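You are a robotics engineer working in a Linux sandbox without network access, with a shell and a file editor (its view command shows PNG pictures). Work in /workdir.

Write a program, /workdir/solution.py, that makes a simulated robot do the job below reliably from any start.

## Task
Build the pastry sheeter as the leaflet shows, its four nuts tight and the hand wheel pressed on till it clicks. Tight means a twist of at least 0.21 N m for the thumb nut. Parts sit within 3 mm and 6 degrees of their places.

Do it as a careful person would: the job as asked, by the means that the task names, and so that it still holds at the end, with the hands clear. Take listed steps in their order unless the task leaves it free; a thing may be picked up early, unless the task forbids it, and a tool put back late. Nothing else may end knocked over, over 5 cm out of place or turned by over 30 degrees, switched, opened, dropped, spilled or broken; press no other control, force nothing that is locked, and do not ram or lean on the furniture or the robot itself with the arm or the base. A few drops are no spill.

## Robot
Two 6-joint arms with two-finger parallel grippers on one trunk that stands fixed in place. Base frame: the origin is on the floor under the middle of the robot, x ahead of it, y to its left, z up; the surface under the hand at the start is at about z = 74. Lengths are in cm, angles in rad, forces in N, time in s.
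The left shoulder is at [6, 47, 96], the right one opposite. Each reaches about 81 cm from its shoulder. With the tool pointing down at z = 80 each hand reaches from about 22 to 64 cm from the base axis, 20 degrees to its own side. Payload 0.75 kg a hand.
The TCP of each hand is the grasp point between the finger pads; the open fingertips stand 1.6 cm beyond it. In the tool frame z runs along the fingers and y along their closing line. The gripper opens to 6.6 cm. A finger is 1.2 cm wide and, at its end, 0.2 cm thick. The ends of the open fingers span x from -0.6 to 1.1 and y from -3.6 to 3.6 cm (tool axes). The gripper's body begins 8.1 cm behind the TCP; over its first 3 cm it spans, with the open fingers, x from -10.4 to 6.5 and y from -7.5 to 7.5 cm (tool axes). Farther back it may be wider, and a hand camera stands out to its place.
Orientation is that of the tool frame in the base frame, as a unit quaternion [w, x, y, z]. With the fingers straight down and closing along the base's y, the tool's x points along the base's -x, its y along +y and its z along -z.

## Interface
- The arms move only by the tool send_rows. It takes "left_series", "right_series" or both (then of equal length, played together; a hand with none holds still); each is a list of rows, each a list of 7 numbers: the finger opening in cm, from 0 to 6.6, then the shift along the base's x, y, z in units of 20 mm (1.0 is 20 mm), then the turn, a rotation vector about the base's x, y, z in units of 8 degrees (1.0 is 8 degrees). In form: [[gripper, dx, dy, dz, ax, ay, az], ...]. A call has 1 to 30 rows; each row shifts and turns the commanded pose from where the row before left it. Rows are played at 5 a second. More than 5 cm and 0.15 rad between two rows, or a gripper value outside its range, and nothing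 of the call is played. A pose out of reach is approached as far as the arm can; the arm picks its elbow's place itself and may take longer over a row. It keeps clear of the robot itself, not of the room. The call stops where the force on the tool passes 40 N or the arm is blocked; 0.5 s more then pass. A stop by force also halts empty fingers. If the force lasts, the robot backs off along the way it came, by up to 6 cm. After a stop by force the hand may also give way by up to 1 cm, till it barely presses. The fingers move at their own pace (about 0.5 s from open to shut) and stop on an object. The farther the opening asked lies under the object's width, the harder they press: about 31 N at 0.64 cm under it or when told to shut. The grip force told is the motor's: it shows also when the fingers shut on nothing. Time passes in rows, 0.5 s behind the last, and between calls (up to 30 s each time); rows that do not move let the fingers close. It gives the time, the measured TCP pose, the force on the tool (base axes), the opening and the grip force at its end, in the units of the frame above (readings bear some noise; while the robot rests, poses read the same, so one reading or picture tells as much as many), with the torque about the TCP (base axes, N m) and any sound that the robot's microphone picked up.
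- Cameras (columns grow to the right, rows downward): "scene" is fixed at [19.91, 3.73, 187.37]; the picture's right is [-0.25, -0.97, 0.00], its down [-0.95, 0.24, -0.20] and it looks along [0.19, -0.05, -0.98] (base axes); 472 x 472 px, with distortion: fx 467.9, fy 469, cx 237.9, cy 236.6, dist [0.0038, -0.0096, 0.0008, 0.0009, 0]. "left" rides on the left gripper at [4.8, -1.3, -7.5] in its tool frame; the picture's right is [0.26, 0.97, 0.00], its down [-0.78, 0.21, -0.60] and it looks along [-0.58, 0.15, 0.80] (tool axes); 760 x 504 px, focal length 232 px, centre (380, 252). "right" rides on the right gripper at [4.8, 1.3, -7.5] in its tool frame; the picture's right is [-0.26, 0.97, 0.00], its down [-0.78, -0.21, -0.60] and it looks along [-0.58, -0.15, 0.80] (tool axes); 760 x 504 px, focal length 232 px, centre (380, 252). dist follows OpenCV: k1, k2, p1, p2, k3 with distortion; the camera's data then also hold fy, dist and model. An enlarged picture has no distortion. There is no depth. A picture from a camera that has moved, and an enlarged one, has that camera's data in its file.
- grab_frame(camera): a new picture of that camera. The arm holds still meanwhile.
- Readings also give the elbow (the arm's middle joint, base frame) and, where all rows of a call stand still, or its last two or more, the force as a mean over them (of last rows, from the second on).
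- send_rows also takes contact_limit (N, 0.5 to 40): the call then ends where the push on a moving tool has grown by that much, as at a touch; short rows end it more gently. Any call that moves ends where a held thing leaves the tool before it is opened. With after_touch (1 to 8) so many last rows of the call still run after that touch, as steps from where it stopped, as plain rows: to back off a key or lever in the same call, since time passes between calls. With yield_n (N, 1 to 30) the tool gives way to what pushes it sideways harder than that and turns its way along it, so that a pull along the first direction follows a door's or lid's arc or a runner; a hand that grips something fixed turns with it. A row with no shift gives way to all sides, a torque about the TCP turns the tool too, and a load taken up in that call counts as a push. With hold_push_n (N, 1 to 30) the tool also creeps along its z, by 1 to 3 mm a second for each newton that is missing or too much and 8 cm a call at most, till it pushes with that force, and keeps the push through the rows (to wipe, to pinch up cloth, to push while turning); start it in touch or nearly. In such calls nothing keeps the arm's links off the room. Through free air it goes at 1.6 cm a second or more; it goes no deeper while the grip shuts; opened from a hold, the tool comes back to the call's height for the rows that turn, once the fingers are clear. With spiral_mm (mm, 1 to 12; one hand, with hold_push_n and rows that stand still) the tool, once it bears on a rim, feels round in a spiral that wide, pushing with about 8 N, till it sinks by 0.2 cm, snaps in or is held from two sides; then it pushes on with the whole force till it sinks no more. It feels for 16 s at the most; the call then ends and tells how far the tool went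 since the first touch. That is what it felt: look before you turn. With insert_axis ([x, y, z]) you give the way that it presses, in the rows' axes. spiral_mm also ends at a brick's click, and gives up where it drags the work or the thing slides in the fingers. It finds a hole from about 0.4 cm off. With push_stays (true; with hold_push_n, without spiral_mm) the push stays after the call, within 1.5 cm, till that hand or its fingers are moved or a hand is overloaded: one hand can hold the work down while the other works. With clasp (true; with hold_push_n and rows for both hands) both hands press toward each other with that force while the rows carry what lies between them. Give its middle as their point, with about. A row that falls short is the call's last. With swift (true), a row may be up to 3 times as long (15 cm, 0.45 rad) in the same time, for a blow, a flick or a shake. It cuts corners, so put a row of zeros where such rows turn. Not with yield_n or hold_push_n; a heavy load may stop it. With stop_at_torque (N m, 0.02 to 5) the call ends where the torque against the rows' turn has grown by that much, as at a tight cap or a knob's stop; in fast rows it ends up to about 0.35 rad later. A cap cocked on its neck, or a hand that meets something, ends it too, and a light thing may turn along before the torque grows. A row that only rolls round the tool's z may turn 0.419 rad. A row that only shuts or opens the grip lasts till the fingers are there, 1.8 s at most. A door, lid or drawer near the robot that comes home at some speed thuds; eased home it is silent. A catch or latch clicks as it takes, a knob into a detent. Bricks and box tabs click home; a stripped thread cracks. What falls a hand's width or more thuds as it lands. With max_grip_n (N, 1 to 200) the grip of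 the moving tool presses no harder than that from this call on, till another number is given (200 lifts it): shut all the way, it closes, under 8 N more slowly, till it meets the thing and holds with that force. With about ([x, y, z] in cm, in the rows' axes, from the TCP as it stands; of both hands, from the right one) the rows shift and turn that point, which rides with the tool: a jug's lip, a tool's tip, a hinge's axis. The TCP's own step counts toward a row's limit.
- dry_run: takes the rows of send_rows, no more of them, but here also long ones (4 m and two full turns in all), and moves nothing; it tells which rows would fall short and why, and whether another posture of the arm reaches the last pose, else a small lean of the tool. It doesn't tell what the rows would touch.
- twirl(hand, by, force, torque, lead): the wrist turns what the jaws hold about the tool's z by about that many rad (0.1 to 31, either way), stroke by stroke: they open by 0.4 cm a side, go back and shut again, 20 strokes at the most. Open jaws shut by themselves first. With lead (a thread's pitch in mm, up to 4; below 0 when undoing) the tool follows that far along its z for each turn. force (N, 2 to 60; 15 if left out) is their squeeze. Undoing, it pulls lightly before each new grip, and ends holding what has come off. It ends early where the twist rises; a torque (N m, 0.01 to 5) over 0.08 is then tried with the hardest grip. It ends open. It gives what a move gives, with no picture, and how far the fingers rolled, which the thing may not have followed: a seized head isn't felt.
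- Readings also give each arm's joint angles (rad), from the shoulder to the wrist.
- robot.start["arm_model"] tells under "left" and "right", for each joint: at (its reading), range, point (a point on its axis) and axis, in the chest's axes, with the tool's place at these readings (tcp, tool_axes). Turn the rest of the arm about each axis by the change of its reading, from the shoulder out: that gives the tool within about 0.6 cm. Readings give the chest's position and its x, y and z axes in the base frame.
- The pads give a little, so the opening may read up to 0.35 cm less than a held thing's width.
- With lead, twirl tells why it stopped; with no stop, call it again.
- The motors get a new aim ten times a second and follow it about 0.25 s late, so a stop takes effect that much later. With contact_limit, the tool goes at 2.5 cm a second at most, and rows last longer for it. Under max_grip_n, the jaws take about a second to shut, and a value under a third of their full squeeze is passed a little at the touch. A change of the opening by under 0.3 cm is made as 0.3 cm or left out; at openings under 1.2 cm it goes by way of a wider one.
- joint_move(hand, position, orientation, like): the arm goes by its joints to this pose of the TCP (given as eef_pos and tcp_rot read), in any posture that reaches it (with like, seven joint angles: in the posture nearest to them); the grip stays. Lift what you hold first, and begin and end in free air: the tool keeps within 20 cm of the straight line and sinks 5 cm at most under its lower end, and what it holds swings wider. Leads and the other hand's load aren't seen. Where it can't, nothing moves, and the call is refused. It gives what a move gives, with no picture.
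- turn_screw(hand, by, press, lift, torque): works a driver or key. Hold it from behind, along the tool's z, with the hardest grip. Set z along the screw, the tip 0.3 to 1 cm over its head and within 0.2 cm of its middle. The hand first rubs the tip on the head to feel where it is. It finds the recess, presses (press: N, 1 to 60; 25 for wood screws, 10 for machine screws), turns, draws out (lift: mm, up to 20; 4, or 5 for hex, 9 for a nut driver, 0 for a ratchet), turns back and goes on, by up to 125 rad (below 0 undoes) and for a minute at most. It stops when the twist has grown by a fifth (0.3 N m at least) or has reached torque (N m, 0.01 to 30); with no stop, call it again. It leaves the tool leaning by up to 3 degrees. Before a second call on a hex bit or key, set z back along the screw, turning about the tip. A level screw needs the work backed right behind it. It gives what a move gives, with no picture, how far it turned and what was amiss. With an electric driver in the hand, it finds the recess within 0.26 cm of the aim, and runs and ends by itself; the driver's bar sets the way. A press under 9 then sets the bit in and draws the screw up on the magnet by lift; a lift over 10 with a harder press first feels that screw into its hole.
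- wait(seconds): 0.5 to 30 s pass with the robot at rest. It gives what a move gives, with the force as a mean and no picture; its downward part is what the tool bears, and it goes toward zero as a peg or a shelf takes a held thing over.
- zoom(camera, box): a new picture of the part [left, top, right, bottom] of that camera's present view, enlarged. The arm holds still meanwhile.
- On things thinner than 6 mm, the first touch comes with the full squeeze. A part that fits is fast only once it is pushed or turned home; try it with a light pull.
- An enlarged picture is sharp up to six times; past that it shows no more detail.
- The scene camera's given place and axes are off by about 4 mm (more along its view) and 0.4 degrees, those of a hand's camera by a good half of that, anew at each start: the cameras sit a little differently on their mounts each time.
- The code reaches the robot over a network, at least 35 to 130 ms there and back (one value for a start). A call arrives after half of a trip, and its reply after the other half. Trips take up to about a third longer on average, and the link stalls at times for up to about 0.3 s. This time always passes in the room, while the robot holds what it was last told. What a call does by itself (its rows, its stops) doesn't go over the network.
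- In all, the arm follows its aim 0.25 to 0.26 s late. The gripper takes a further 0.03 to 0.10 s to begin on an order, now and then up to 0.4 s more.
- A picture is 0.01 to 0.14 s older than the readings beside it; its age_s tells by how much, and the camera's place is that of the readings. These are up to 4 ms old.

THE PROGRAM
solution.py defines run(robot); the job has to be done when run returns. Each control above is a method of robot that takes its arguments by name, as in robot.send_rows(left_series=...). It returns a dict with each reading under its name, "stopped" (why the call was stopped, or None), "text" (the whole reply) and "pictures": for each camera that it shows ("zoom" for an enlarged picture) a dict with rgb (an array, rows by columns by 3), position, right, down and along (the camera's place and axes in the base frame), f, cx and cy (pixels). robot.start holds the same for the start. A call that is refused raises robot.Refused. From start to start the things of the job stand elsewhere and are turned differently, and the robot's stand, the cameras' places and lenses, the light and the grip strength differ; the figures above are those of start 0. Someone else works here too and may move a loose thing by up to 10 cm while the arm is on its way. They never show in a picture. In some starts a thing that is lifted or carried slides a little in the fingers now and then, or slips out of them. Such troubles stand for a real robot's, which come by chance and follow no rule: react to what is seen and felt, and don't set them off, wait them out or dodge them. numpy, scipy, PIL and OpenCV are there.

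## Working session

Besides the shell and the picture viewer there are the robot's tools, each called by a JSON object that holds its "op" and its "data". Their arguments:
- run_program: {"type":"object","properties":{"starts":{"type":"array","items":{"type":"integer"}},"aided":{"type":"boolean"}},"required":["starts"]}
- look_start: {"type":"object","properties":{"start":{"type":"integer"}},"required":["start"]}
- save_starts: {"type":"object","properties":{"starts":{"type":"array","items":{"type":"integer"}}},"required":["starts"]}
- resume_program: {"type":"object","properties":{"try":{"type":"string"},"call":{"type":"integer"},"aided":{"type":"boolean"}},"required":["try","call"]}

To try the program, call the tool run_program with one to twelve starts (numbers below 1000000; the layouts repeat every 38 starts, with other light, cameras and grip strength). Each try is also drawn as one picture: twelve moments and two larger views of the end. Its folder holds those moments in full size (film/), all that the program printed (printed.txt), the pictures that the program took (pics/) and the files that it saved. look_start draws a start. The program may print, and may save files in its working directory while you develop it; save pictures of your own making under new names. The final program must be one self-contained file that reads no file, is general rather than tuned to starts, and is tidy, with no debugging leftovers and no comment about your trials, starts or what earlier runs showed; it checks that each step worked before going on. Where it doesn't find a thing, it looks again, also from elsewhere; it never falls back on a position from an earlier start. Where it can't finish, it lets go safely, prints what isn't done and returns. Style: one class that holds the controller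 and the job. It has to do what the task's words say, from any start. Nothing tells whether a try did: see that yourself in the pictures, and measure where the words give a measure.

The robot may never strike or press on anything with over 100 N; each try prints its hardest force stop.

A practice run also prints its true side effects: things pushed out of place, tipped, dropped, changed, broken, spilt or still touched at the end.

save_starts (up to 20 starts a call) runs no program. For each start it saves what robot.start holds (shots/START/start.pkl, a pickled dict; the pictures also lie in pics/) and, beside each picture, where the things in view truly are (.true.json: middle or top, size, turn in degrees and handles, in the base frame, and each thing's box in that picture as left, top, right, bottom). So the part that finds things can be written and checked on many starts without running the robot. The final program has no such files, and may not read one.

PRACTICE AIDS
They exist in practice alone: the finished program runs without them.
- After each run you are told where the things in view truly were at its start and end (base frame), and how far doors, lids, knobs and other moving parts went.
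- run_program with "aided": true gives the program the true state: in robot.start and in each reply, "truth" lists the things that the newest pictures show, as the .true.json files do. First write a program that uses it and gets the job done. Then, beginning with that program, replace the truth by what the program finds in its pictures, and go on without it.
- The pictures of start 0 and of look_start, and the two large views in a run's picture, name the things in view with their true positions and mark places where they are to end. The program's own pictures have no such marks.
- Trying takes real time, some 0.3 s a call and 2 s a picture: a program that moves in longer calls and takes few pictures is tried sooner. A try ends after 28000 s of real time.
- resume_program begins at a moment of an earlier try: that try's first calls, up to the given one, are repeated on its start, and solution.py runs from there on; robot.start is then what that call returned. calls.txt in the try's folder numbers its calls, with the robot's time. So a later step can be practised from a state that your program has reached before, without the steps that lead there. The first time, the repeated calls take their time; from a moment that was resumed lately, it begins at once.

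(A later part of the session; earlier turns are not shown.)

```bash
cd /workdir; cat src/g_choosing.py; cat src/d_planning.py
```

```text
    # ------------------------------------------------------------ choosing

    def free_spots(self, part, stance):
        """Poses in which a kind of part would have room on the bare table."""
        free = self.bare.copy()
        for shape, pose in self.standing():
            free[footprint(shape, pose)] = False
        room = CELL * cv2.distanceTransform(np.pad(free, 1).astype(np.uint8), cv2.DIST_L2, 5)[1:-1, 1:-1]
        spots = np.array([shift(x, y, TABLE) for x, y in GROUND[::8, ::8][room[::8, ::8] > 1.5]]).reshape(-1, 4, 4)
        stances = stance @ part.alike[::len(part.alike) // 4 or 1] if abs(stance[2, 2]) < 0.5 else [stance]
        groups = (spots @ turn(2, heading) @ rest for rest, heading in product(stances, range(0, 360, 30)))
        return np.concatenate([poses[room[cell_of(carry(poses, filled(part.shape)))].min(1) > 0.7] for poses in groups])

    def resting_site(self, part, stances=()):
        """Some free places on the table for a part; the more central and the nearer to upright, the better.

        A wheel's crank had best point away from the arm that may have to hold it out for the other.
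        """
        hand, poses, costs = self.holder(part), [], []
        for stance in stances or part.kind.stances[bool(part.kind.stand):]:
            spots, same = self.free_spots(part.kind, stance), stance @ part.kind.alike
            awkward = np.maximum(24 - length(spots[:, :2, 3] - self.base[:2, 3], axis=1), 0)
            awkward += strain(hand, spots @ hand.grasp.pose) if hand else 0
            for y in (-28, 0, 28):
                near = spots[np.argsort(length(spots[:, :2, 3] - (35, y), axis=1) + 2 * awkward)[:40]]
                poses += list(near)
                costs += list(np.abs(near[:, 1, 3]) / 10 + 15 * (1 - stance[2, 2]) - 10 * np.abs(same[:, 2, 0]).max())
        if not poses:
            raise RuntimeError(f"there is no room for the {part.kind.name}")
        poses, costs = np.array(poses), np.array(costs)
        if part.kind is WHEEL:
            away = poses[:, :3, 3] - SHOULDER[self.hands_near((self.base @ SEATS[-1].pose)[:3, 3])[1].side]
            costs += 4 * (1 - (poses[:, :3, 0] * away).sum(1) / length(away, axis=1))
        return site(part.kind, poses, self.world(), LEAVING, fall=1.5, costs=costs)

    def picks(self, part, world, count, goal=None):
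        """For each hand, the best few ways to take a part, or to go on holding it; with a goal, to leave it there."""
        holder = self.holder(part)
        holds = [holder.grasp] if holder else part.kind.grasps + (part.kind.rescues if part.stray else [])
        places = [] if holder else [site(part.kind, surfaced(part) @ part.kind.alike, world, TAKING)]
        on_pins = any(self.is_on(seat, part.pose, 0.8, seat.entry) for seat in self.open_seats(part.kind))
        if on_pins and not holder or goal and goal.final:
            holds = [grasp for grasp in holds if grasp.final]
        places += [goal] if goal else []
        return [way for hand in ([holder] if holder else self.hands)
                for way in islice(ways(hand, holds, places, part), count)]

    def plan(self, parts, seat, ahead=False):
        """The best way to bring one of the parts to its seat: a pick, and a meeting if one grasp will not do.

        With ahead, the seat's turn has not come, and the part is only to be laid ready for it.
        """
        goal = seat_site(seat, self.base, machine_before(seat, self.base) if ahead else self.world(without=parts))
        world = self.world()
        later = join(world, goal.world) if ahead else world
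        best = least(way for part in parts * (not ahead) for way in self.picks(part, world, 1, goal))
        limit = best.cost - 1 - 2 * RELAY * best.part.relays if best else HOPELESS
        if limit < RELAY:
            return best

        def relayed(pick, take):
            both = seat.kind, pick.hand, pick.grasp, take.hand, take.grasp, later
            meeting = meeting_on_table(*both, spots) if take.grasp.sink or not seat.kind.stand else None
            if not (meeting or ahead or take.grasp.sink or take.hand is pick.hand):
                meeting = meeting_in_air(*both)
            cost = pick.cost + RELAY + take.cost + (meeting.cost / 2 if meeting else HOPELESS)
            return changed(pick, meeting=meeting, cost=cost)

        holds = [grasp for grasp in seat.kind.grasps if grasp.final]
        count = None if seat.kind.stand else 40 if parts[0].stray else 20
        takes = [take for hand in self.hands for take in islice(ways(hand, holds, [goal]), count)]
        if not (takes or best or ahead):
            raise RuntimeError(f"no arm reaches the place of the {seat.kind.name}")
        if seat.kind is WHEEL and not best:
            count = 220
        stances = seat.kind.stances[bool(seat.kind.stand):][:None if parts[0].stray and seat.kind is not WHEEL else 1]
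        spots = np.concatenate([self.free_spots(seat.kind, stance) for stance in stances])
        pairs = [(pick, take) for part in parts for pick in self.picks(part, world, count)
                 for take in takes if pick.cost + RELAY + take.cost < limit]
        other = cheapest(pairs, [pick.cost + RELAY + take.cost for pick, take in pairs], relayed, 6)
        return other if other and other.cost < limit + 1 else best

    def pick_cost(self, part, world):
        return min((way.cost for way in self.picks(part, world, 1)), default=HOPELESS)

    def plan_nudge(self, part):
        """The best push that takes a part to a place where it can be gripped."""
        world, body = self.world(without=[part]), moved(part.kind.shape, part.pose)

        def pushes(way, distance):
            path = lifted(surfaced(part), np.arange(1, distance + 0.5), way)
            if (clearance(part.kind.shape, lifted(path, 0.4), world).min() > 0.1
                    and not self.scenery[cell_of(carry(path[-1], part.kind.shape.dots))].any()):
                push = least(best_push(hand, body, way, distance, world) for hand in self.hands)
                if push:
                    push.cost += self.pick_cost(changed(part, pose=path[-1]), world)
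                    return push if push.cost < HOPELESS else None

        options = (least(pushes(way, distance) for way in turn(2, np.arange(0, 360, 30))[:, :3, 0])
                   for distance in (4, 8, 12))
        return next(filter(None, options), None)


# ---------------------------------------------------------------- choosing grasps

HOPELESS, RELAY = 65.0, 5.0
TAKING, LEAVING, NUT_OPENING = (1.2,), (0.0, 0.6), 4.2
TIGHT, LEAST_TIGHT = 0.30, 0.23  # N m over the twist that the wrist shows when a nut runs free
BULK = np.array([(x, side * y, z) for side in (1, -1) for x, y, z in (
    (-2.8, 7.6, -7.4), (2.5, 7.6, -7.4), (6.4, 2.4, -6.9), (-10.5, 2.3, -9.4), (-11.4, 2.3, -12.3), (0, 3.5, -23.0))])


def strain(hand, tools, load=0.0, lifts=True):
    """What it costs an arm to hold its tool at the poses: stretch, load, joint limits, lean, and what is round it."""
    if tools.size > 200_000 and len(tools) > 1:
        return np.concatenate([strain(hand, half, load, lifts) for half in np.array_split(tools, 2)])
    joints, stretch = joints_for(hand.side, tools)
    joints = joints - hand.offsets
    room = np.minimum(joints - JOINT_LIMITS[0], JOINT_LIMITS[1] - joints).min(-1)
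    bulk = carry(tools, BULK)
    x, _, z = np.moveaxis(bulk, -1, 0)
    beyond = (x - 0.25 * (z - TABLE)).max(-1) - np.maximum(hand.far_edge, tools[..., 0, 3] + 3)
    lean, moment = np.degrees(np.arccos(np.clip(-tools[..., 2, 2], -1, 1))), moments(joints, load)[0]
    return (np.interp(stretch, (52, 56, 58.3, FULL_STRETCH, 59.4), (0, 0.5, 3, 10, 100))
            + np.interp(room, (-0.02, 0, 0.2), (100, 3, 0)) + np.interp(beyond, (0, 3, 5), (0, 10, 100))
            + np.interp(moment - SAFE_MOMENT, (-1, 5), (0, 6))
            + lifts * np.interp(moment - hand.strength, (-1, 0), (0, 40))
            + np.interp((z - hand.floor[cell_of(bulk)]).min(-1), (0.5, 1, 2.5, 6), (100, 8, 2, 0)) + (lean / 35) ** 2
            + np.interp(off_the_robot(bulk).min(-1), (-0.1, 0, 1.5), (100, 2, 0)))


def vantages(hand, target):
    """Tool poses above everything from which a hand's camera sees a point, and the camera's distances from it."""
    towards = np.degrees(np.arctan2(*(target - SHOULDER[hand.side])[1::-1]))
    spots = np.array([shift(*target[:2], z) @ turn(2, towards + side) @ shift(-back, 0, 0) @ turn(2, -side)
                      for z, side, back in product((94, 99), (-50, 0, 50), (0, 7, 14, 21))])
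    leans = turn(0, [-25, 0, 25])[:, None, None] @ turn(1, [0, -15, -30])[:, None] @ turn(2, np.arange(0, 360, 30))
    tools = (spots[:, None] @ leans.reshape(-1, 4, 4) @ FINGERS_DOWN).reshape(-1, 4, 4)
    ray = carry(inverse(tools @ hand.mount), target[None])[:, 0]
    x, y, z = carry(tools, BULK).T
    off_the_other_hand = (x > 26) | (y * np.sign(SHOULDER[hand.side][1]) > -5)
    good = ((strain(hand, tools) < 3) & (joints_for(hand.side, tools)[1] < 57) & (np.abs(ray[:, 0]) < 0.6 * ray[:, 2])
            & (np.abs(ray[:, 1] + 0.2 * ray[:, 2]) < 0.3 * ray[:, 2]) & ((z > 94) & off_the_other_hand).all(0))
    return tools[good], length(ray[good], axis=1)


def crowding(gaps):
    return np.interp(gaps, (0.03, 0.15, 0.5, 1.0), (100, 3, 0.5, 0))


def spread_for(grasp, slack):
    return round(min(grasp.width + slack, WIDEST), 1)


def site(part, poses, world, slacks, entry=3.0, fall=0.0, way=UP, tilts=0.0, costs=0.0, final=False):
    """Where a part is taken or left: its poses there, their tilts and costs, and the fingers' slacks."""
    return Record(poses=poses, world=world, slacks=slacks, entry=entry, fall=fall, way=way, known={}, final=final,
                  tilts=tilts + np.zeros(len(poses)), costs=costs + tilts / 2, load=part.mass)


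def surfaced(part):
    """A part's pose, raised if it was measured as reaching into the table."""
    return lifted(part.pose, max(TABLE - carry(part.pose, part.kind.shape.corners)[:, 2].min(), 0))


def seat_site(seat, base, world):
    return site(seat.kind, base @ seat.poses, world, LEAVING, seat.entry, seat.fall, base[:3, :3] @ seat.way,
                seat.tilts, final=True)


def machine_before(seat, base):
    """The machine as it will stand when a seat is to be filled."""
    earlier = SEATS[:[other is seat for other in SEATS].index(True)]
    return join(moved(BASE.shape, base), *(moved(other.kind.shape, base @ other.pose) for other in earlier))


def site_strain(hand, grasp_poses, place):
    tools = place.poses @ grasp_poses[..., None, :, :]
    there, before = (strain(hand, lifted(tools, height, place.way), place.load, place.slacks is TAKING)
                     for height in (0, place.entry + 1))
    return np.maximum(there, before) + place.costs


def approach(hand, grasp, place):
    """The best way for a hand with a grasp to work at a site.

    It gives the part's pose, how early to let go, and how far aside the hand keeps until it is nearly there.
    """
    key = hand.side, grasp.pose.tobytes()

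    def room(tools):
        return np.min([clearance(gripper(spread_for(grasp, slack)), tools, place.world, 1.3)
                       for slack in place.slacks], 0)

    if key not in place.known:
        best, costs = Record(cost=HOPELESS, pose=None, fall=0.0), site_strain(hand, grasp.pose, place)
        for k in np.argsort(costs)[:8 + len(costs) // 12]:
            if costs[k] >= best.cost:
                break
            low, high = np.maximum((0, place.fall), 0.045 * place.tilts[k])
            tool, falls = place.poses[k] @ grasp.pose, np.linspace(low, high, int((high - low) / 0.3) + 1)[::-1]
            gaps = np.minimum.accumulate(room(lifted(tool, falls, place.way)))
            for aside in (0.0, 0.5, -0.5)[:3 if place.final else 1]:
                if costs[k] + crowding(gaps[0]) + 4 * abs(aside) < best.cost:
                    above = room(lifted(tool @ shift(0, aside, 0), [high + 1.5, high + 3.5], place.way)) - (0.15, 0.3)
                    totals = costs[k] + crowding(np.minimum(gaps, above.min())) + 1.5 * falls + 4 * abs(aside)
                    way = Record(cost=totals.min(), pose=place.poses[k], fall=falls[totals.argmin()], aside=aside)
                    best = least([best, way])
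        place.known[key] = best
    return place.known[key]


def least(outcomes):
    return min(filter(None, outcomes), key=lambda outcome: outcome.cost, default=None)


def ranked(options, rough, exact):
    """The outcomes of the options from the cheapest up.  An exact cost is never under the rough one."""
    waiting = []
    for k in [*np.argsort(rough)[:np.sum(np.less(rough, HOPELESS))], None]:
        while waiting and waiting[0][0] < (HOPELESS if k is None else rough[k]):
            yield heapq.heappop(waiting)[2]
        if k is not None:
            outcome = exact(*options[k])
            heapq.heappush(waiting, (outcome.cost, k, outcome))


def cheapest(options, rough, exact, patience=np.inf):
    """The best outcome that turns up before so many workable options have been tried; None if all are hopeless."""
    best, lowest = None, HOPELESS
    for k in np.argsort(rough):
        if rough[k] >= lowest or patience <= 0:
            break
        outcome = exact(*options[k])
        if outcome.cost < lowest:
            best, lowest = outcome, outcome.cost
        patience -= outcome.cost < HOPELESS
    return best


def ways(hand, holds, places, part=None):
    """The ways in which a hand can work at all the sites with one grasp, from the best on."""
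    extra = np.array([grasp.cost for grasp in holds]) + (part.doubt if part else 0.0)
    poses = np.reshape([grasp.pose for grasp in holds], (-1, 4, 4))

    def exact(grasp, cost):
        for place in places:
            cost += approach(hand, grasp, place).cost if cost < HOPELESS else 0
        return Record(cost=cost, part=part, hand=hand, grasp=grasp, meeting=None,
                      pose=approach(hand, grasp, places[0]).pose if places else None)

    rough = extra.copy()
    for place in places:
        hopeful = np.flatnonzero(rough < HOPELESS)
        for some in np.array_split(hopeful, 1 + len(hopeful) * len(place.poses) // 50_000):
            rough[some] += site_strain(hand, poses[some], place).min(1)
    return ranked(list(zip(holds, extra)), rough, exact)


def meeting_in_air(part, giver, give, taker, take, world):
    """A pose in which one hand can hold a part out for the other."""
    aloft = shift(0, 0, 200)
    holding = moved(gripper(spread_for(give, 1.2)), aloft @ give.pose)
    turns, gaps = part.alike, np.inf
    for coming, going in ((0, 0), (2.5, 0), (5, 0), (0, 2.5), (0, 5)):
        tools = lifted(aloft @ turns @ take.pose @ shift(0, 0, -coming), going, give.pose[:3, 2])
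        gaps = np.minimum(gaps, clearance(gripper(spread_for(take, 1.2)), tools, holding, 2.0))
        turns, gaps = turns[gaps >= 1.0], gaps[gaps >= 1.0]
        if not len(turns):
            return None
    takes = turns @ take.pose
    tilts = np.array([pointing_down(give.pose[:3, 2] + tool[:3, 2]) for tool in takes])
    spots = np.array([shift(x, y, z) @ turn(2, yaw) for x, y, z, yaw in
                      product((30, 38), (-10, 0, 10), (86, 96), range(0, 360, 20))])
    poses = spots[:, None] @ tilts
    costs = (strain(giver, poses @ give.pose, part.mass) + strain(taker, poses @ takes, part.mass) + 3 * (2.0 - gaps)
             + (poses[..., 2, 3] - 86) / 10)

    def exact(k, j):
        gap = min(clearance(shape, np.array([poses[k, j] @ local]), world)[0] for shape, local in (
            (part.shape, np.eye(4)), (gripper(WIDEST), give.pose), (gripper(WIDEST), takes[j])))
        return Record(cost=costs[k, j] + np.interp(gap, (1, 3), (100, 0)), pose=poses[k, j], taker=taker, take=take,
                      turn=turns[j])

    return cheapest(list(enumerate(costs.argmin(1))), costs.min(1), exact)


def meeting_on_table(part, giver, give, taker, take, world, poses):
    """A free spot at which one hand can set a part down for the other, or for itself."""
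    alike = part.alike[part.alike[:, 2, 2] > 0.99][::2 if len(part.alike) > 4 else 1]
    for tools in (give.pose[None], alike @ take.pose):
        slopes = poses[:, 2] @ tools
        poses = poses[((np.abs(slopes[..., 1]) < 0.5) & (slopes[..., 2] < -0.45)).any(0)]
    poses = poses[length(poses[:, :3, 3] - SHOULDER[taker.side], axis=1) < 72]
    poses = poses[strain(giver, poses @ give.pose) < 12]
    risks = 6 * (poses[:, 2, 2] < 0.5) + np.maximum(poses[:, 0, 3] - 54, 0) / 2
    costs = risks + strain(giver, poses @ give.pose) + strain(taker, poses[:, None] @ alike @ take.pose).min(1)

    def exact(k):
        way = approach(giver, give, site(part, poses[k, None], world, LEAVING, fall=0.9 * (part is BED)))
        onward = approach(taker, take, site(part, poses[k] @ alike, world, TAKING)).cost if way.pose is not None else 0
        return Record(cost=risks[k] + way.cost + onward, pose=poses[k], fall=way.fall, taker=None)

    some = np.argsort(costs)[:150]
    return cheapest(some[:, None], costs[some], exact, 6)


def best_push(hand, body, way, distance, world):
    """The best pose from which a hand's shut fingertips can push a body along the table."""
    middle, (bottom, top) = body.bounds[0, :3], np.percentile(body.dots[:, 2], (0, 100))
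    level = max(bottom - 0.2, TABLE + min(0.4, (top - TABLE) / 4))
    backs = np.arange(0, 12, 0.2)
    edge = backs[depth_outside(middle - np.outer(backs, way), body.planes) < 0.1].max()
    headings = turn(2, np.arange(0, 360, 30))
    leans = headings[:, None, None] @ turn(1, [10, 20, 30, 38, 46])[:, None] @ headings @ FINGERS_DOWN
    tools = shift(*middle[:2], 0) @ leans.reshape(-1, 4, 4) @ shift(-0.25, 0, -1.6)
    tools[:, 2, 3] += [level - fingertip_level(tool, 0.0) for tool in tools]
    leads = np.repeat([1.2, 2.2, 3.4], len(tools))
    tools = np.concatenate([lifted(tools, -edge - lead, way) for lead in np.unique(leads)])
    costs = np.maximum(strain(hand, lifted(tools, 3.0)), strain(hand, lifted(tools, distance + 1, way)))
    costs += strain(hand, tools) / 2 + leads + 40 * (hand.floor[cell_of(carry(tools, PAD[None])[:, 0])] - TABLE)
    costs += (top - bottom) * np.maximum(0.6 - tools[:, :3, 2] @ way, 0)

    def exact(tool, lead, cost):
        gaps = clearance(gripper(0.0), lifted(tool, np.arange(0, lead + 0.5, 0.25), way), body, 1.0, floor=0)
        touch = 0.25 * np.argmax(gaps < 0.1)
        path = np.r_[lifted(tool, [1.5, 3.0]), lifted(tool, np.linspace(0, touch + distance, 6), way)]
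        gap = min(gaps[0], clearance(gripper(0.0), path, world, 1.0, floor=0).min()) if gaps[0] > 0.2 else 0
        cost += 2 * crowding(gap) + (top - bottom) * max(lead - touch - 0.8, 0)
        return Record(cost=cost, hand=hand, tool=tool, way=way, touch=touch, distance=distance)

    some = np.argsort(costs)[:400]
    return cheapest(list(zip(tools[some], leads[some], costs[some])), costs[some], exact, 5)


def best_stroke(hand, nut, world):
    """The arc over which a hand can best turn a nut clockwise, leaning towards its shoulder if it has to.

    The more it leans, the more samples of the twist it takes to tell when the nut is tight.
    """
    best, angles = Record(worth=0.0), np.arange(0, -4 * np.pi, -0.1)
    for lean in (0, -10, 10, -20, 20, -30, 30):
        grasp = turn(1, lean) @ FINGERS_DOWN @ shift(0, 0, -1.1)
        grasp = lifted(grasp, 0.35 - fingertip_level(grasp, 2.7))
        tools = nut @ spin(2, angles) @ grasp
        costs = strain(hand, tools)
        good = (costs < 3.5) & (clearance(gripper(NUT_OPENING), tools, world, 1.0) > 0.15)
        for run in np.split(np.arange(len(angles)), np.flatnonzero(~good)):
            run = run[good[run]]
            worth = len(run) / (3 + costs[run].mean() + abs(lean) / 8) if len(run) > 4 else 0.0
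            if worth > best.worth:
                best = Record(worth=worth, hand=hand, grasp=spin(2, angles[run[0]]) @ grasp, arc=0.1 * (len(run) - 1),
                              samples=1 + abs(lean) // 6)
    return best
```

```bash
cd /workdir; cat src/b_sheeter.py; cat dev/wrap.py; cat dev/main_flow.py
```

```text
# ---------------------------------------------------------------- the sheeter

PLATE, SUPPORT_TOP, THREAD_FOOT, POST_TOP = 1.3, 6.9, 12.9, 14.25
THREAD_LENGTH, PITCH = 0.75, 0.125
FINE_LEANS = range(-50, 51, 5)
POSTS = list(product((8.8, -8.8), (2.8, -2.8)))


def sheeter_base():
    """The base; its feed side, with the long pegs, is towards -y and its hand wheel towards +x."""
    pieces = [box((-10.95, 10.95), (-8.95, 8.95), (0, PLATE))]
    for x, y in POSTS:
        pieces += [rod((x, y, 0), 2, 0.395, (PLATE, POST_TOP - 0.1), (0, 0)), ring((x, y, POST_TOP), 2, 0.29)]
    for x, (y, top) in product((6.0, -6.0), ((-5.5, 8.7), (5.5, 7.3))):
        pieces.append(box((x - 0.67, x + 0.67), (y - 2.47, y + 2.47), (PLATE, SUPPORT_TOP - 0.03)))
        for peg in (y - 1.5, y + 1.5):
            pieces += [rod((x, peg, 0), 2, 0.29, (SUPPORT_TOP, top - 0.1), (0, 0), 2),
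                       ring((x, peg, top), 2, 0.22, weight=2)]
    return join(*pieces)


def hand_wheel():
    return join(rod((0, 0, 0), 2, 3.6, (0, 0.78)), ring((0, 0, 0), 2, 0.63),
                rod((0, 0, 0), 2, 1.2, (0.78, 2.8), (None, 0)), ring((0, 0, 3.0), 2, 1.0),
                rod((2.7, 0, 0), 2, 0.7, (0.78, 4.8), (None, 0), 2), ring((2.7, 0, 5.1), 2, 0.4))


def thumb_nut():
    return join(rod((0, 0, 0), 2, 1.385, (0.51, 1.5), (1.365, 1.353)), ring((0, 0, 1.5), 2, 0.48, weight=2),
                rod((0, 0, 0), 2, 0.78, (0, 0.51), (None, 0), 0.3), ring((0, 0, 0), 2, 0.46))


def grasps(points, width, yaws=(0, 180), leans=range(-50, 51, 10), heft=0.1):
    """Tool poses in a part's frame that put the pads on the points, leaning about the closing line."""
    return [Record(pose=shift(*point) @ turn(2, yaw) @ turn(1, lean) @ FINGERS_DOWN @ shift(*-PAD), width=width,
                   cost=heft * point[0] ** 2, square=None, final=True, sink=0.0)
            for point, yaw, lean in product(points, yaws, leans)]


def fingertip_level(tool, opening):
    return carry(tool, gripper(opening).corners[-64:])[:, 2].min()


def askew(holds, tilts=range(-24, 25, 8), yaws=range(-42, 43, 14)):
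    """Grasps that meet a part at an angle.  They reach farther, but only serve to bring it nearer."""
    turned = []
    for grasp, tilt, yaw in product(holds, tilts, yaws):
        pad, angle = carry(grasp.pose, PAD[None])[0], np.radians(np.hypot(tilt, yaw))
        slant = to_pose(np.r_[np.radians(tilt) * np.cross(grasp.pose[:3, 1], UP), pad])
        pose = slant @ turn(2, yaw) @ shift(*-pad) @ grasp.pose
        width = round(min(grasp.width / np.cos(angle) + 2 * np.tan(angle), WIDEST), 1)
        rise = min(fingertip_level(grasp.pose, width), 0.3) - fingertip_level(pose, min(width + 1.2, WIDEST))
        if angle and rise < 0.9:
            turned.append(Record(pose=lifted(pose, max(rise, 0)), width=width, square=grasp.pose, final=False,
                                 cost=grasp.cost + 2 + (tilt / 10) ** 2 + abs(yaw) / 12, sink=0.0))
    return turned


def lying(shape, roll, pitch=0):
    """The pose in which a shape rests with its middle over the origin, rolled about its length or stood on end."""
    turned = turn(1, pitch) @ turn(0, roll)
    corners = carry(turned, shape.corners)
    return shift(*-corners[:16, :2].mean(0), -corners[:, 2].min()) @ turned


def fallen(stance, holds):
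    """Grasps, given for a part as it lies in a stance, that only serve to set it down anew."""
    back = inverse(stance)
    return [changed(grasp, pose=back @ grasp.pose, square=None if grasp.square is None else back @ grasp.square,
                    final=False) for grasp in holds]


def kind(name, shape, colour, holds, count=2, alike=turn(2, [0, 180]), headings=(0, -5, 5), rests=((0,),), rescues=(),
         stand=None, mass=0.05, flip=None, sure=0.44):
    """A kind of part.

    alike are the turns that leave it the same; headings and flip leave only its outline the same.  Its first stance
    is the one in which it is laid out; rescues are further grasps for when it has fallen.  A close fit is trusted
    from the score sure on.
    """
    stances = [shift(0, 0, -stand.corners[:, 2].min())] if stand else []
    return Record(name=name, shape=shape, colour=colour, grasps=holds, count=count, alike=alike, headings=headings,
                  stances=stances + [lying(shape, *rest) for rest in rests], rescues=list(rescues), stand=stand,
                  mass=mass, flip=flip, sure=sure)


def block_kind(colour, height, grooves):
    shape = bearing_block(height, grooves)
    points = [(x, 0, height - 1.0) for x in (-3.2, -1.6, 0, 1.6, 3.2)]
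    holds = grasps(points, 2.0, leans=FINE_LEANS) + askew(grasps(points[1:4:2], 2.0))
    across = grasps([(x, 0, 1.3) for x in (-3, -1.6, 1.6, 3)], height)
    across += askew(grasps([(0, 0, 1.3)], height), (-14, 0, 14), (-14, 0, 14))
    rests = [(0,), (90,), (0, 90)] + [(-90,), (180,)] * (len(grooves) == 1)
    return kind(colour + " block", shape, colour, holds, rests=rests,
                flip=lying(shape, 180) if len(grooves) == 1 else None,
                rescues=fallen(lying(shape, 90), across) + fallen(lying(shape, 180), holds))


def roller_kind(name, stub):
    cradle = join(*(slab((x - 0.7, x + 0.7), (-3.8, 3.8), (-3.0, 0.8)) for x in (8.4, -8.4)))
    ends = (0,) if stub > 9.8 else (0, 180)
    alike = np.array([turn(2, end) @ turn(0, roll) for end in ends for roll in range(0, 360, 10)])
    holds = grasps([(x, 0, 0.25) for x in (-3, -1.5, 0, 1.5, 3)], 4.0, heft=0.4)
    return kind(name, roller(stub), "steel", holds, 1, alike, stand=cradle, mass=0.3,
                flip=turn(2, 180) if stub > 9.8 else None, sure=0.4)


def bed_kind():
    """A bed that lies flat on the table is pinched with the fingertips sunk down to the table."""
    holds = grasps([(x, 0, 0.35) for x in (-6, -5.25, -4.5, -3, -1.5, 0, 1.5, 3, 4.5, 5.25, 6)], 5.8, heft=0.25)
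    for grasp in grasps([(x, 0, 0) for x in (-1.5, 0, 1.5)], 5.8, heft=0.5):
        pose = lifted(grasp.pose, 0.4 - fingertip_level(grasp.pose, 5.8))
        holds.append(changed(grasp, pose=pose, sink=0.4, cost=grasp.cost + 3 + 20 * pose[0, 2] ** 2))
    rack = join(slab((-4.8, 4.8), (-4.5, 4.5), (-1.15, -0.7)),
                *(slab((x - 0.7, x + 0.7), (-4.5, 4.5), (-1.15, 0)) for x in (4, -4)))
    return kind("dough bed", drilled((14.8, 5.8, 0.5), list(product((6, -6), (1.5, -1.5))), 0.38), "steel", holds,
                stand=rack, mass=0.1, sure=0.52)


def guide_kind():
    shape = drilled((5.4, 1.4, 1.8), [(1.5, 0), (-1.5, 0)], 0.38)
    ends = grasps([(0, 0, 1.2)], 5.4, (90, 270), FINE_LEANS)
    holds = grasps([(x, 0, 1.2) for x in (-2, -1, 0, 1, 2)], 1.4, leans=FINE_LEANS) + ends
    holds += askew(grasps([(0, 0, 1.2)], 1.4, leans=FINE_LEANS), yaws=range(-56, 57, 14))
    across = grasps([(0, 0, 1.15)], 1.8)
    rescues = across + askew(across) + grasps([(0, -0.35, 1.15)], 5.4, (90, 270))
    return kind("dough guide", shape, "yellow", holds, rests=[(0,), (90,)], rescues=fallen(lying(shape, 90), rescues))


def wheel_kind():
    """A wheel is held by its hub; where the axle points away from the robot, by its crank from beyond the rim."""
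    rescues = [grasp for stance in turn(0, 90) @ turn(2, np.arange(-225, 46, 30))
               for grasp in fallen(stance, grasps([(0, -0.39, 2.8)], 0.78, leans=(-30, 0, 30)))]
    holds = grasps([(0, 0, 2.0)], 2.35, range(0, 360, 15))
    holds += askew(grasps([(0, 0, 2.1)], 2.35, range(0, 360, 30)), (-20, -10, 10, 20), (0,))
    holds += fallen(np.eye(4), grasps([(2.7, 0, 3.9)], 1.4, range(0, 360, 20), heft=0.8))
    for side in (1, -1):
        holds += grasps([(2.7, 0, 4.0)], 1.4, np.arange(60, 121, 15) - 90 * side, side * np.arange(102, 109, 3), 2.7)
    return kind("hand wheel", hand_wheel(), "black", holds, 1, turn(2, [0]), range(0, 360, 12), [(0,), (180,)], rescues,
                mass=0.1, sure=0.36)


def nut_kind():
    shape, holds = thumb_nut(), grasps([(0, 0, 1.15)], 2.75, (0,), FINE_LEANS)
    rescues = (fallen(lying(shape, 180), holds) + fallen(lying(shape, 0, 90), grasps([(0, 0, 1.4)], 2.75))
               + fallen(lying(shape, 90), grasps([(0, 0.25, 1.4)], 1.5)))
    return kind("thumb nut", shape, "yellow", holds, 4, turn(2, np.arange(0, 360, 15)), rests=[(0,), (90,), (180,)],
                rescues=rescues, mass=0.0, flip=shift(0, 0, 2.01) @ turn(0, 180))


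BASE = kind("base", sheeter_base(), "green", [], 1, turn(2, [0]), (0, 180))
BRIDGE = kind("bridge plate", join(drilled((20.0, 8.0, 0.6), POSTS, 0.48), box((-3.9, 3.9), (-0.75, 0.75), (0.6, 3.0))),
              "green", grasps([(x, 0, 1.8) for x in (-2.4, -1.2, 0, 1.2, 2.4)], 1.5, heft=0.4), 1, mass=0.2)
BED, GUIDE, WHEEL, NUT = bed_kind(), guide_kind(), wheel_kind(), nut_kind()
LONG_ROLLER, SHORT_ROLLER = roller_kind("long-axle roller", 12.8), roller_kind("short-axle roller", 9.8)
BLACK, RED, WHITE = block_kind("black", 4.2, [4.2]), block_kind("red", 4.4, [0, 4.4]), block_kind("white", 2.4, [0])
KINDS = (BASE, BRIDGE, BED, LONG_ROLLER, SHORT_ROLLER, WHEEL, RED, BLACK, WHITE, GUIDE, NUT)


def seat(part, pose, entry, fall=0.0, way=UP, free=None, tilts=(0,)):
    """A part's place on the base.

    It meets its pins entry before it and may be let go up to fall before it.  Where the arm does not reach otherwise,
    it may be set on the pins at one of the tilts, and then rights itself.
    """
    turns = part.alike if free is None else free
    slants = shift(0, 0, 0.15) @ turn(0, tilts) @ shift(0, 0, -0.15)
    return Record(kind=part, pose=pose, entry=entry, fall=fall, way=np.array(way, float),
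                  poses=(pose @ slants[:, None] @ turns).reshape(-1, 4, 4), tilts=np.repeat(np.abs(tilts), len(turns)))


def block_seats(part, level):
    return [seat(part, shift(x, 0, level) @ turn(2, 90), POST_TOP - level, min(4.0, THREAD_FOOT - level - 0.6))
            for x in (8.8, -8.8)]


SEATS = [seat(BED, shift(0, 5.5, SUPPORT_TOP), 0.4, tilts=(0, -5, 5)),
         seat(BED, shift(0, -5.5, SUPPORT_TOP), 1.8, 0.6, tilts=(0, -5, 5, -10, 10)),
         *(seat(GUIDE, shift(x, -5.5, 7.4) @ turn(2, 90), 1.3, 0.3, tilts=range(-16, 17, 4)) for x in (6, -6)),
         *block_seats(BLACK, PLATE), seat(LONG_ROLLER, shift(0, 0, PLATE + 4.2), 4.0, 3.0),
         *block_seats(RED, PLATE + 4.2), seat(SHORT_ROLLER, shift(0, 0, PLATE + 8.6), 2.0, 1.0),
         *block_seats(WHITE, PLATE + 8.6), seat(BRIDGE, shift(0, 0, PLATE + 11.0), POST_TOP - PLATE - 11.0),
         *(seat(NUT, shift(x, y, THREAD_FOOT + THREAD_LENGTH), 0.6) for x, y in POSTS),
         seat(WHEEL, shift(10.8, 0, PLATE + 4.2) @ turn(1, 90), 2.0, way=(1, 0, 0),
              free=turn(2, np.arange(0, 360, 5)))]
import sys,pickle,time,os,json,traceback,functools; sys.path.insert(0,'/workdir/dev')
import job
from job import *
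np.set_printoptions(precision=2,suppress=True,linewidth=220)
CAP=[130]
class Proxy:
    def __init__(s,r,n=0): s.r=r; s.n=n; s.start=r.start; s.Refused=r.Refused; s.fmax=0
    def __getattr__(s,k):
        f=getattr(s.r,k)
        def g(**a):
            if time.time()-T0>60*CAP[0]: print('FAILED time cap'); raise KeyError('cap')
            s.n+=1; o=f(**a)
            if o.get('stopped'): print('   STOP',s.n,k,o['stopped'][:100])
            t=o.get('text','')
            if 'short by' in t and k!='dry_run': print('   SHORT',s.n,t[t.find('(row'):t.find('(row')+90].split('\n')[0])
            for l in t.splitlines():
                if any(w in l.lower() for w in ('sound','heard','click','thud','crack')): print('   HEARD',s.n,l[:150])
            return o
        return g
OBJ=list(KINDS)+list(SEATS)
class P(pickle.Pickler):
    def persistent_id(s,o):
        if isinstance(o,Record):
            for i,x in enumerate(OBJ):
                if x is o: return i
class U(pickle.Unpickler):
    def persistent_load(s,i): return OBJ[i]
def save(S,tag):
    d={k:v for k,v in vars(S).items() if k!='robot'}; d['n']=S.robot.n
    P(open(f'state_{S.robot.n:04d}_{tag}.pkl','wb')).dump(d)
def restore(robot,f):
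    d=U(open(f,'rb')).load(); S=Dev.__new__(Dev); S.robot=Proxy(robot,d.pop('n')); vars(S).update(d); return S
def desc(g):
    z=g.pose[:3,2]; return '%+.1f/%+.0f%s'%(carry(g.pose,PAD[None])[0,0],np.degrees(np.arcsin(np.clip(z[0] if abs(z[1])<.05 else np.hypot(*z[:2]),-1,1))),('*' if g.width==5.4 else '')+('' if g.final else '~'))
def vec(a,b):
    v=to_vector(inverse(a)@b); return 'mm%s deg%s'%((v[3:]*10).round(1),np.degrees(v[:3]).round(1))
def overlay(view,shape,pose,name):
    im=np.ascontiguousarray(view.rgb[:,:,::-1].clip(0,255).astype(np.uint8))
    for p in visible_edges(view,shape,pose).places: cv2.circle(im,(int(round(p[0]*8)),int(round(p[1]*8))),7,(255,0,255),-1,cv2.LINE_AA,3)
    os.makedirs('ov',exist_ok=True); cv2.imwrite(f'ov/{name}.jpg',im)
CUR=[None]; T0=time.time()
_locate=job.locate
def locate_(view,shape,poses,*a,**k):
    f=_locate(view,shape,poses,*a,**k); S=CUR[0]; who=sys._getframe(1).f_code.co_name
    if getattr(view,'hand',None) and who not in('recognise','thread_left'):
        name=next((k.name for k in KINDS if k.shape is shape),'?')
        print('    %d %s %s sc %.2f n %d %s'%(S.robot.n,who,name[:9],f.score,f.seen,vec(poses[0],f.pose)))
        overlay(view,shape,f.pose,'%04d_%s'%(S.robot.n,who))
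        if os.path.exists('/workdir/dev/keepviews'):
            pickle.dump((view.rgb,view.focal,view.centre+.5,view.pose,view.blockers,name,poses,a,k,f.pose),open('ov/%04d.pkl'%S.robot.n,'wb'))
    return f
job.locate=locate_
_tell=job.tell_apart
def tell_(view,part,found):
    p=_tell(view,part,found)
    if apart(p,found.pose)[1]>90: print('    FLIPPED',part.name)
    return p
job.tell_apart=tell_
class Dev(Sheeter):
    def log(s,*a): print('%d m%.0f'%(s.robot.n,(time.time()-T0)/60),*a,flush=True)
    def send(s,hand,aims,**k):
        a0,q0=hand.aim.copy(),s.joints(hand)
        try: super().send(hand,aims,**k)
        finally:
            with open('moves.pkl','ab') as f: pickle.dump(dict(n=s.robot.n,side=hand.side,a0=a0,q0=q0,aims=np.array(aims),q=s.joints(hand),F=s.reading[hand.side+'_wrist_force'],T=s.reading[hand.side+'_wrist_torque'],held=hand.part and hand.part.kind.name,who=[sys._getframe(i).f_code.co_name for i in (1,2,3,4)],t=s.reading['clock']),f)
    def make_out(s,view,part,centre,radius,without=(),rivals=()):
        t=time.process_time(); raw=[(r.pose,r.score) for r in rivals]; f=super().make_out(view,part,centre,radius,without,rivals)
        print('    %d MAKE_OUT %s r%.0f sc %.2f%s n %d at %s up %.0f/%.0f %.0fs'%(s.robot.n,part.name[:9],radius,f.score,'=' if any(f is r for r in rivals) else '',f.seen,f.pose[:3,3].round(1),*np.degrees(np.arccos(f.pose[2,[2,0]].clip(-1,1))),time.process_time()-t))
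        overlay(view,part.shape,f.pose,'%04d_make_out'%s.robot.n)
        pickle.dump((view.rgb,view.focal,view.centre+.5,view.pose,view.blockers,part.name,centre,radius,s.world(without=without)),open('ov/%04d_mo.pkl'%s.robot.n,'wb'))
        return f
    def nudge(s,part):
        a=part.pose[:2,3]; super().nudge(part); s.log('NUDGE',part.kind.name,a,part.pose[:2,3]-a)
    def coax(s,part,seat):
        s.log('NUDGE coax',part.kind.name); super().coax(part,seat)
    def shift_machine(s,f,l):
        s.log('MACHINE sc %.2f'%f.score,vec(s.base,f.pose)); super().shift_machine(f,l)
    def get_ready(s):
        super().get_ready(); save(s,'surveyed')
    def scene_view(s):
        v=super().scene_view(); pickle.dump((v.rgb.clip(0,255).astype(np.uint8),v.focal,v.centre+.5,v.pose),open('scene_%04d.pkl'%s.robot.n,'wb')); return v
    def survey(s):
        before=list(s.parts); super().survey(); s.log('survey',' '.join('%s(%.0f,%.0f)%s'%(p.kind.name[:2]+p.kind.name.split()[-1][:2],*p.pose[:2,3],('?%.0f'%p.doubt if p.doubt else '')+('r%.0f'%np.degrees(np.arccos(min(1,p.pose[2,2]))) if p.stray else '')) for p in s.parts if not p.seat and not any(p is q for q in before)))
    def adjust(s):
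        m=super().adjust(); s._m=m; return m
    def calibrate(s):
        try: super().calibrate()
        finally:
            s.log('calib base',s.base[:2,3],'yaw %.1f'%np.degrees(np.arctan2(*s.base[1::-1,0])),'misfit',getattr(s,'_m',np.zeros(0)).round(1),'scene',s.scene_error[:2,3])
            for h in s.hands: print('   ',h.side,np.degrees(h.offsets),vec(np.eye(4),h.skew))
    def plan(s,parts,seat,**k):
        t=time.process_time(); p=super().plan(parts,seat,**k)
        s.log('plan',seat.kind.name,'%.0fs'%(time.process_time()-t),p and 'cost %.1f %s %s %s'%(p.cost,p.hand.side,desc(p.grasp),'' if not p.meeting else 'via %s %s'%(p.meeting.pose[:3,3].round(),desc(p.meeting.take) if p.meeting.taker else 'table')))
        return p
    def settle(s,hand,goal,*a,**k):
        n=s.robot.n; super().settle(hand,goal,*a,**k); print('    %d settle %d %s'%(s.robot.n,s.robot.n-n,vec(goal,s.tool(hand))))
    def slide(s,hand,goal,*a,**k):
        super().slide(hand,goal,*a,**k)
        if sys._getframe(1).f_code.co_name not in('settle','let_go'): print('    %d slide %s F%s d%.1f'%(s.robot.n,(step_between(goal,s.tool(hand))[3:]*10).round(1),np.round(s.reading[hand.side+'_wrist_force']),joints_for(hand.side,goal)[1]))
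    def set_jaws(s,hand,o,*a):
        super().set_jaws(hand,o,*a)
        if o==0: print('    %d shut %.2f'%(s.robot.n,s.width(hand)))
    def mount(s,seat):
        save(s,'s%d'%[x is seat for x in SEATS].index(True)); return super().mount(seat)
    def seek(s,hand,way,*a):
        t=s.tool(hand); super().seek(hand,way,*a); print('    %d SEEK %s %s'%(s.robot.n,(step_between(t,s.tool(hand))[3:]*10).round(1),np.degrees(step_between(t,s.tool(hand))[:3]).round(1)))
    def thrust(s,hand,f):
        t=s.tool(hand); super().thrust(hand,f); print('    %d SEEK thrust %.0f %s %s'%(s.robot.n,length(f),(step_between(t,s.tool(hand))[3:]*10).round(1),np.degrees(step_between(t,s.tool(hand))[:3]).round(1)))
    def screw(s,stroke,nut,twists,step):
        n=len(twists); r=super().screw(stroke,nut,twists,step)
        print('    %d SCREW %s lean %.0f arc %.1f left %.1f -> %.1f peak %.2f w%.2f |'%(s.robot.n,stroke.hand.side[0],np.degrees(np.arcsin(np.hypot(*stroke.grasp[:2,2]))),stroke.arc,10*(nut.pose[2,3]-86.9),*r,s.width(stroke.hand)),' '.join('%.0f'%(100*t) for t in twists[n:])); return r
    def press_on(s,hand,seat):
        save(s,'press'); super().press_on(hand,seat)
    def tighten(s,nut):
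        save(s,'tighten'); super().tighten(nut)
    def recover(s):
        s.log('RECOVER',[s.width(h) for h in s.hands]); super().recover(); save(s,'rec')
def begin(robot):
    sys.stdout=open("log.txt","w",buffering=1)
    f='/workdir/dev/resume.txt'; path=open(f).read().strip() if os.path.exists(f) else ''
    S=restore(robot,path) if path else Dev(Proxy(robot)); CUR[0]=S; return S,bool(path)
def moves(f):
    o=[]
    with open(f,'rb') as h:
        while True:
            try: o.append(pickle.load(h))
            except EOFError: return o
import os; os.environ['OMP_NUM_THREADS']=os.environ['OPENBLAS_NUM_THREADS']='1'
import sys; sys.path.insert(0,'/workdir/dev')
from wrap import *
def run(robot):
    s,resumed=begin(robot)
    if resumed: s.get_ready=s.fetch_ahead=lambda:None
    try: s.build(); save(s,'end'); s.log('DONE cpu %.0f'%time.process_time())
    except Exception: traceback.print_exc(file=sys.stdout); s.log('FAILED cpu %.0f'%time.process_time())
```

```bash
cd /workdir; ls runs | tail -8; grep SCREW runs/058_start47/log.txt | head -40 | cut -c1-200; echo; grep SCREW runs/058_start61/log.txt | cut -c1-170 | awk 'NR%1==0' | tail -42
```

```text
054_start29
055_start29
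056_start29
057_start29
058_start47
058_start60
058_start61
058_start70
    662 SCREW r lean 30 arc 1.5 left 8.8 -> 1.5 peak 0.00 w2.63 | -9 -11
    668 SCREW r lean 30 arc 1.5 left 8.0 -> 1.5 peak 0.00 w2.63 | -14 -5
    674 SCREW r lean 30 arc 1.5 left 7.8 -> 1.5 peak 0.00 w2.63 | -15 -4
    680 SCREW r lean 30 arc 1.5 left 7.3 -> 1.5 peak 0.00 w2.66 | -11 -1
    687 SCREW r lean 30 arc 1.5 left 7.0 -> 1.5 peak 0.00 w2.63 | -12 3
    693 SCREW r lean 30 arc 1.5 left 6.6 -> 1.5 peak 0.00 w2.66 | -7 4
    699 SCREW r lean 30 arc 1.5 left 6.5 -> 1.5 peak 0.00 w2.63 | -16 -7
    705 SCREW r lean 30 arc 1.5 left 6.0 -> 1.5 peak 0.00 w2.63 | -11 -3
    713 SCREW r lean 30 arc 1.5 left 5.9 -> 1.5 peak 0.00 w2.63 | -15 -1
    719 SCREW r lean 30 arc 1.5 left 5.6 -> 1.5 peak 0.00 w2.63 | -13 -2
    725 SCREW r lean 30 arc 1.5 left 5.1 -> 1.5 peak 0.00 w2.63 | -8 11
    732 SCREW r lean 30 arc 1.5 left 4.9 -> 1.5 peak 0.00 w2.63 | -10 4
    738 SCREW r lean 30 arc 1.5 left 4.7 -> 1.5 peak 0.00 w2.63 | -10 8
    745 SCREW r lean 30 arc 1.5 left 4.4 -> 1.5 peak 0.00 w2.66 | -13 8
    752 SCREW r lean 30 arc 1.5 left 3.8 -> 1.5 peak 0.00 w2.63 | -11 2
    760 SCREW r lean 30 arc 1.5 left 3.7 -> 1.5 peak 0.00 w2.63 | -8 -5
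    769 SCREW r lean 30 arc 1.5 left 3.3 -> 1.5 peak 0.00 w2.63 | -11 -7 -7 -10
    777 SCREW r lean 30 arc 1.5 left 2.9 -> 1.5 peak 0.00 w2.63 | -14 -13 -12 -4
    785 SCREW r lean 30 arc 1.5 left 2.8 -> 1.5 peak 0.00 w2.63 | -6 -11 -14 2
    796 SCREW r lean 30 arc 1.5 left 2.6 -> 1.5 peak 0.00 w2.63 | -13 -15 -8 -9
    806 SCREW r lean 30 arc 1.5 left 2.2 -> 1.5 peak 0.00 w2.63 | -18 -8 -16 -6
    814 SCREW r lean 30 arc 1.5 left 1.7 -> 1.5 peak 0.00 w2.63 | 3 -10 -9 5
    822 SCREW r lean 30 arc 1.5 left 1.4 -> 1.5 peak 0.00 w2.63 | -12 -5 -1 1
    830 SCREW r lean 30 arc 1.5 left 1.1 -> 1.5 peak 0.00 w2.63 | -14 -13 -12 7
    849 SCREW r lean 30 arc 1.5 left 0.8 -> 1.5 peak 0.22 w2.66 | 21 8 0 23 27 39 27 20 6 2 41 33
    868 SCREW r lean 30 arc 1.5 left 0.8 -> 1.5 peak 0.24 w2.66 | 13 5 15 44 30 26 11 10 28 27 24 15 9 32 47
    881 SCREW r lean 30 arc 1.5 left 0.8 -> 1.5 peak 0.22 w2.66 | 14 6 3 12 23 11 6 23 48
    900 SCREW r lean 30 arc 1.5 left 1.1 -> 1.5 peak 0.25 w2.63 | 24 18 -8 23 29 21 12 -4 26 39 31 20 13 17 43
    954 SCREW r lean 30 arc 1.5 left 1.0 -> 1.3 peak 0.05 w2.59 | 3 7 31 12
    965 SCREW r lean 30 arc 1.5 left 0.7 -> 1.3 peak 0.08 w2.63 | 26 20 12 9 13 39 7
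    1022 SCREW r lean 30 arc 1.5 left 1.5 -> 1.5 peak 0.05 w2.63 | -3 11 35 22 16 23
    1034 SCREW r lean 30 arc 1.5 left 0.8 -> 1.5 peak 0.07 w2.63 | -1 19 31 21 11 17
    1042 SCREW r lean 30 arc 1.5 left 0.7 -> 1.3 peak 0.04 w2.63 | 0 16 33 14
    1053 SCREW r lean 30 arc 1.5 left 0.5 -> 1.3 peak 0.09 w2.66 | 26 23 12 5 12 33 31
    1065 SCREW r lean 30 arc 1.5 left 0.6 -> 1.5 peak 0.15 w2.66 | 42 30 15 1 15 8 23 12
    1075 SCREW r lean 30 arc 1.5 left 0.7 -> 1.5 peak 0.07 w2.66 | 8 18 33 22 18 9
    1086 SCREW r lean 30 arc 1.5 left 0.9 -> 1.5 peak 0.10 w2.66 | 7 18 35 37 20 12
    1101 SCREW r lean 30 arc 1.5 left 0.8 -> 1.5 peak 0.16 w2.66 | 33 33 20 15 1 13 16 5
    1111 SCREW r lean 30 arc 1.5 left 0.7 -> 1.5 peak 0.01 w2.66 | 9 25 14 4 21 5
    1121 SCREW r lean 30 arc 1.5 left 0.8 -> 1.5 peak 0.10 w2.66 | 11 22 42 25 20 12

    934 SCREW l lean 20 arc 1.9 left 0.1 -> 1.9 peak 0.13 w2.62 | -5 5 -5 17 -0 16 26
    944 SCREW l lean 20 arc 1.9 left -0.0 -> 0.6 peak 0.35 w2.70 | 15 1 36 42 42 29
    988 SCREW l lean 30 arc 1.7 left 7.5 -> 1.7 peak 0.00 w2.70 | -17 8
    996 SCREW l lean 30 arc 1.7 left 6.9 -> 1.7 peak 0.00 w2.62 | -7 -3
    1002 SCREW l lean 30 arc 1.7 left 6.8 -> 1.7 peak 0.00 w2.62 | -12 -2
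    1008 SCREW l lean 30 arc 1.7 left 6.4 -> 1.7 peak 0.00 w2.66 | -13 4
    1014 SCREW l lean 30 arc 1.7 left 6.0 -> 1.7 peak 0.00 w2.70 | -9 -3
    1020 SCREW l lean 30 arc 1.7 left 5.5 -> 1.7 peak 0.00 w2.62 | 3 9
    1026 SCREW l lean 30 arc 1.7 left 5.2 -> 1.7 peak 0.00 w2.62 | -13 -3
    1033 SCREW l lean 30 arc 1.7 left 5.1 -> 1.7 peak 0.00 w2.70 | -12 -5
    1039 SCREW l lean 30 arc 1.7 left 4.8 -> 1.7 peak 0.00 w2.66 | -1 -2
    1048 SCREW l lean 30 arc 1.7 left 4.4 -> 1.7 peak 0.00 w2.62 | -14 4
    1056 SCREW l lean 30 arc 1.7 left 3.8 -> 1.7 peak 0.00 w2.66 | -17 -7
    1062 SCREW l lean 30 arc 1.7 left 3.7 -> 1.7 peak 0.00 w2.70 | -15 5
    1071 SCREW l lean 30 arc 1.7 left 3.3 -> 1.7 peak 0.00 w2.66 | -5 -4 -9 -10 4
    1080 SCREW l lean 30 arc 1.7 left 3.0 -> 1.7 peak 0.00 w2.62 | -2 -11 -22 -0 -6
    1089 SCREW l lean 30 arc 1.7 left 2.8 -> 1.7 peak 0.00 w2.70 | -8 -14 -16 -12 -4
    1098 SCREW l lean 30 arc 1.7 left 2.2 -> 1.7 peak 0.00 w2.70 | -8 -10 -11 -8 -0
    1107 SCREW l lean 30 arc 1.7 left 2.0 -> 1.7 peak 0.00 w2.62 | -5 -3 -16 -7 4
    1116 SCREW l lean 30 arc 1.7 left 1.7 -> 1.7 peak 0.00 w2.62 | -11 -6 -14 -14 -2
    1125 SCREW l lean 30 arc 1.7 left 1.2 -> 1.7 peak 0.00 w2.70 | -5 -10 -11 -0 -8
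    1134 SCREW l lean 30 arc 1.7 left 1.0 -> 1.7 peak 0.00 w2.70 | -8 -11 -11 -6 2
    1145 SCREW l lean 30 arc 1.7 left 0.7 -> 1.7 peak 0.00 w2.62 | -8 -6 -8 1 -0
    1154 SCREW l lean 30 arc 1.7 left 0.4 -> 1.7 peak 0.00 w2.62 | -5 -11 -18 -5 -2
    1172 SCREW l lean 30 arc 1.7 left -0.0 -> 1.7 peak 0.24 w2.62 | 16 24 26 38 27 24 3 5 27 25 18 23 9 23
    1193 SCREW l lean 30 arc 1.7 left -0.0 -> 1.7 peak 0.23 w2.62 | 27 38 29 23 11 9 28 29 17 8 -7 18 33 28 21 -7 13
    1199 SCREW l lean 30 arc 1.7 left -0.0 -> 0.5 peak 0.14 w2.58 | 8 21
    1208 SCREW l lean 30 arc 1.7 left -0.0 -> 0.5 peak 0.27 w2.58 | 11 39 36 49 16
    1251 SCREW l lean 0 arc 5.8 left 7.9 -> 5.8 peak 0.04 w2.70 | 12 1 8 11 7 5
    1262 SCREW l lean 0 arc 5.8 left 6.7 -> 5.8 peak 0.01 w2.70 | 9 9 8 8 8 8
    1273 SCREW l lean 0 arc 5.8 left 5.3 -> 5.8 peak 0.02 w2.66 | 2 10 7 10 8 8
    1284 SCREW l lean 0 arc 5.8 left 4.6 -> 5.8 peak 0.08 w2.62 | -2 13 16 10 -2 6
    1304 SCREW l lean 0 arc 5.8 left 3.1 -> 5.8 peak 0.04 w2.62 | 8 8 12 6 -1 10 5 7 9 6 6 7 12 12 5
    1325 SCREW l lean 0 arc 5.8 left 2.2 -> 5.8 peak 0.06 w2.62 | 6 4 7 5 8 11 7 11 9 11 11 9 8 14 7
    1339 SCREW l lean 0 arc 5.8 left 0.8 -> 3.2 peak 0.42 w2.62 | 6 12 1 4 9 4 17 50
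    1378 SCREW l lean 0 arc 5.8 left 7.9 -> 5.8 peak 0.02 w2.62 | 7 10 8 10 5 7
    1389 SCREW l lean 0 arc 5.8 left 6.7 -> 5.8 peak 0.04 w2.62 | 11 3 5 6 11 5
    1400 SCREW l lean 0 arc 5.8 left 5.6 -> 5.8 peak 0.05 w2.62 | 12 3 3 6 1 11
    1411 SCREW l lean 0 arc 5.8 left 4.5 -> 5.8 peak 0.05 w2.62 | 3 7 10 2 11 11
    1431 SCREW l lean 0 arc 5.8 left 3.3 -> 5.8 peak 0.03 w2.62 | 6 9 7 3 6 3 9 0 9 3 5 5 3 7 4
    1451 SCREW l lean 0 arc 5.8 left 2.1 -> 5.8 peak 0.08 w2.62 | 5 -1 9 3 8 4 8 6 6 5 8 3 10 14 9
    1466 SCREW l lean 0 arc 5.8 left 1.0 -> 3.4 peak 0.41 w2.62 | 2 9 4 8 2 4 5 24 32 48
```

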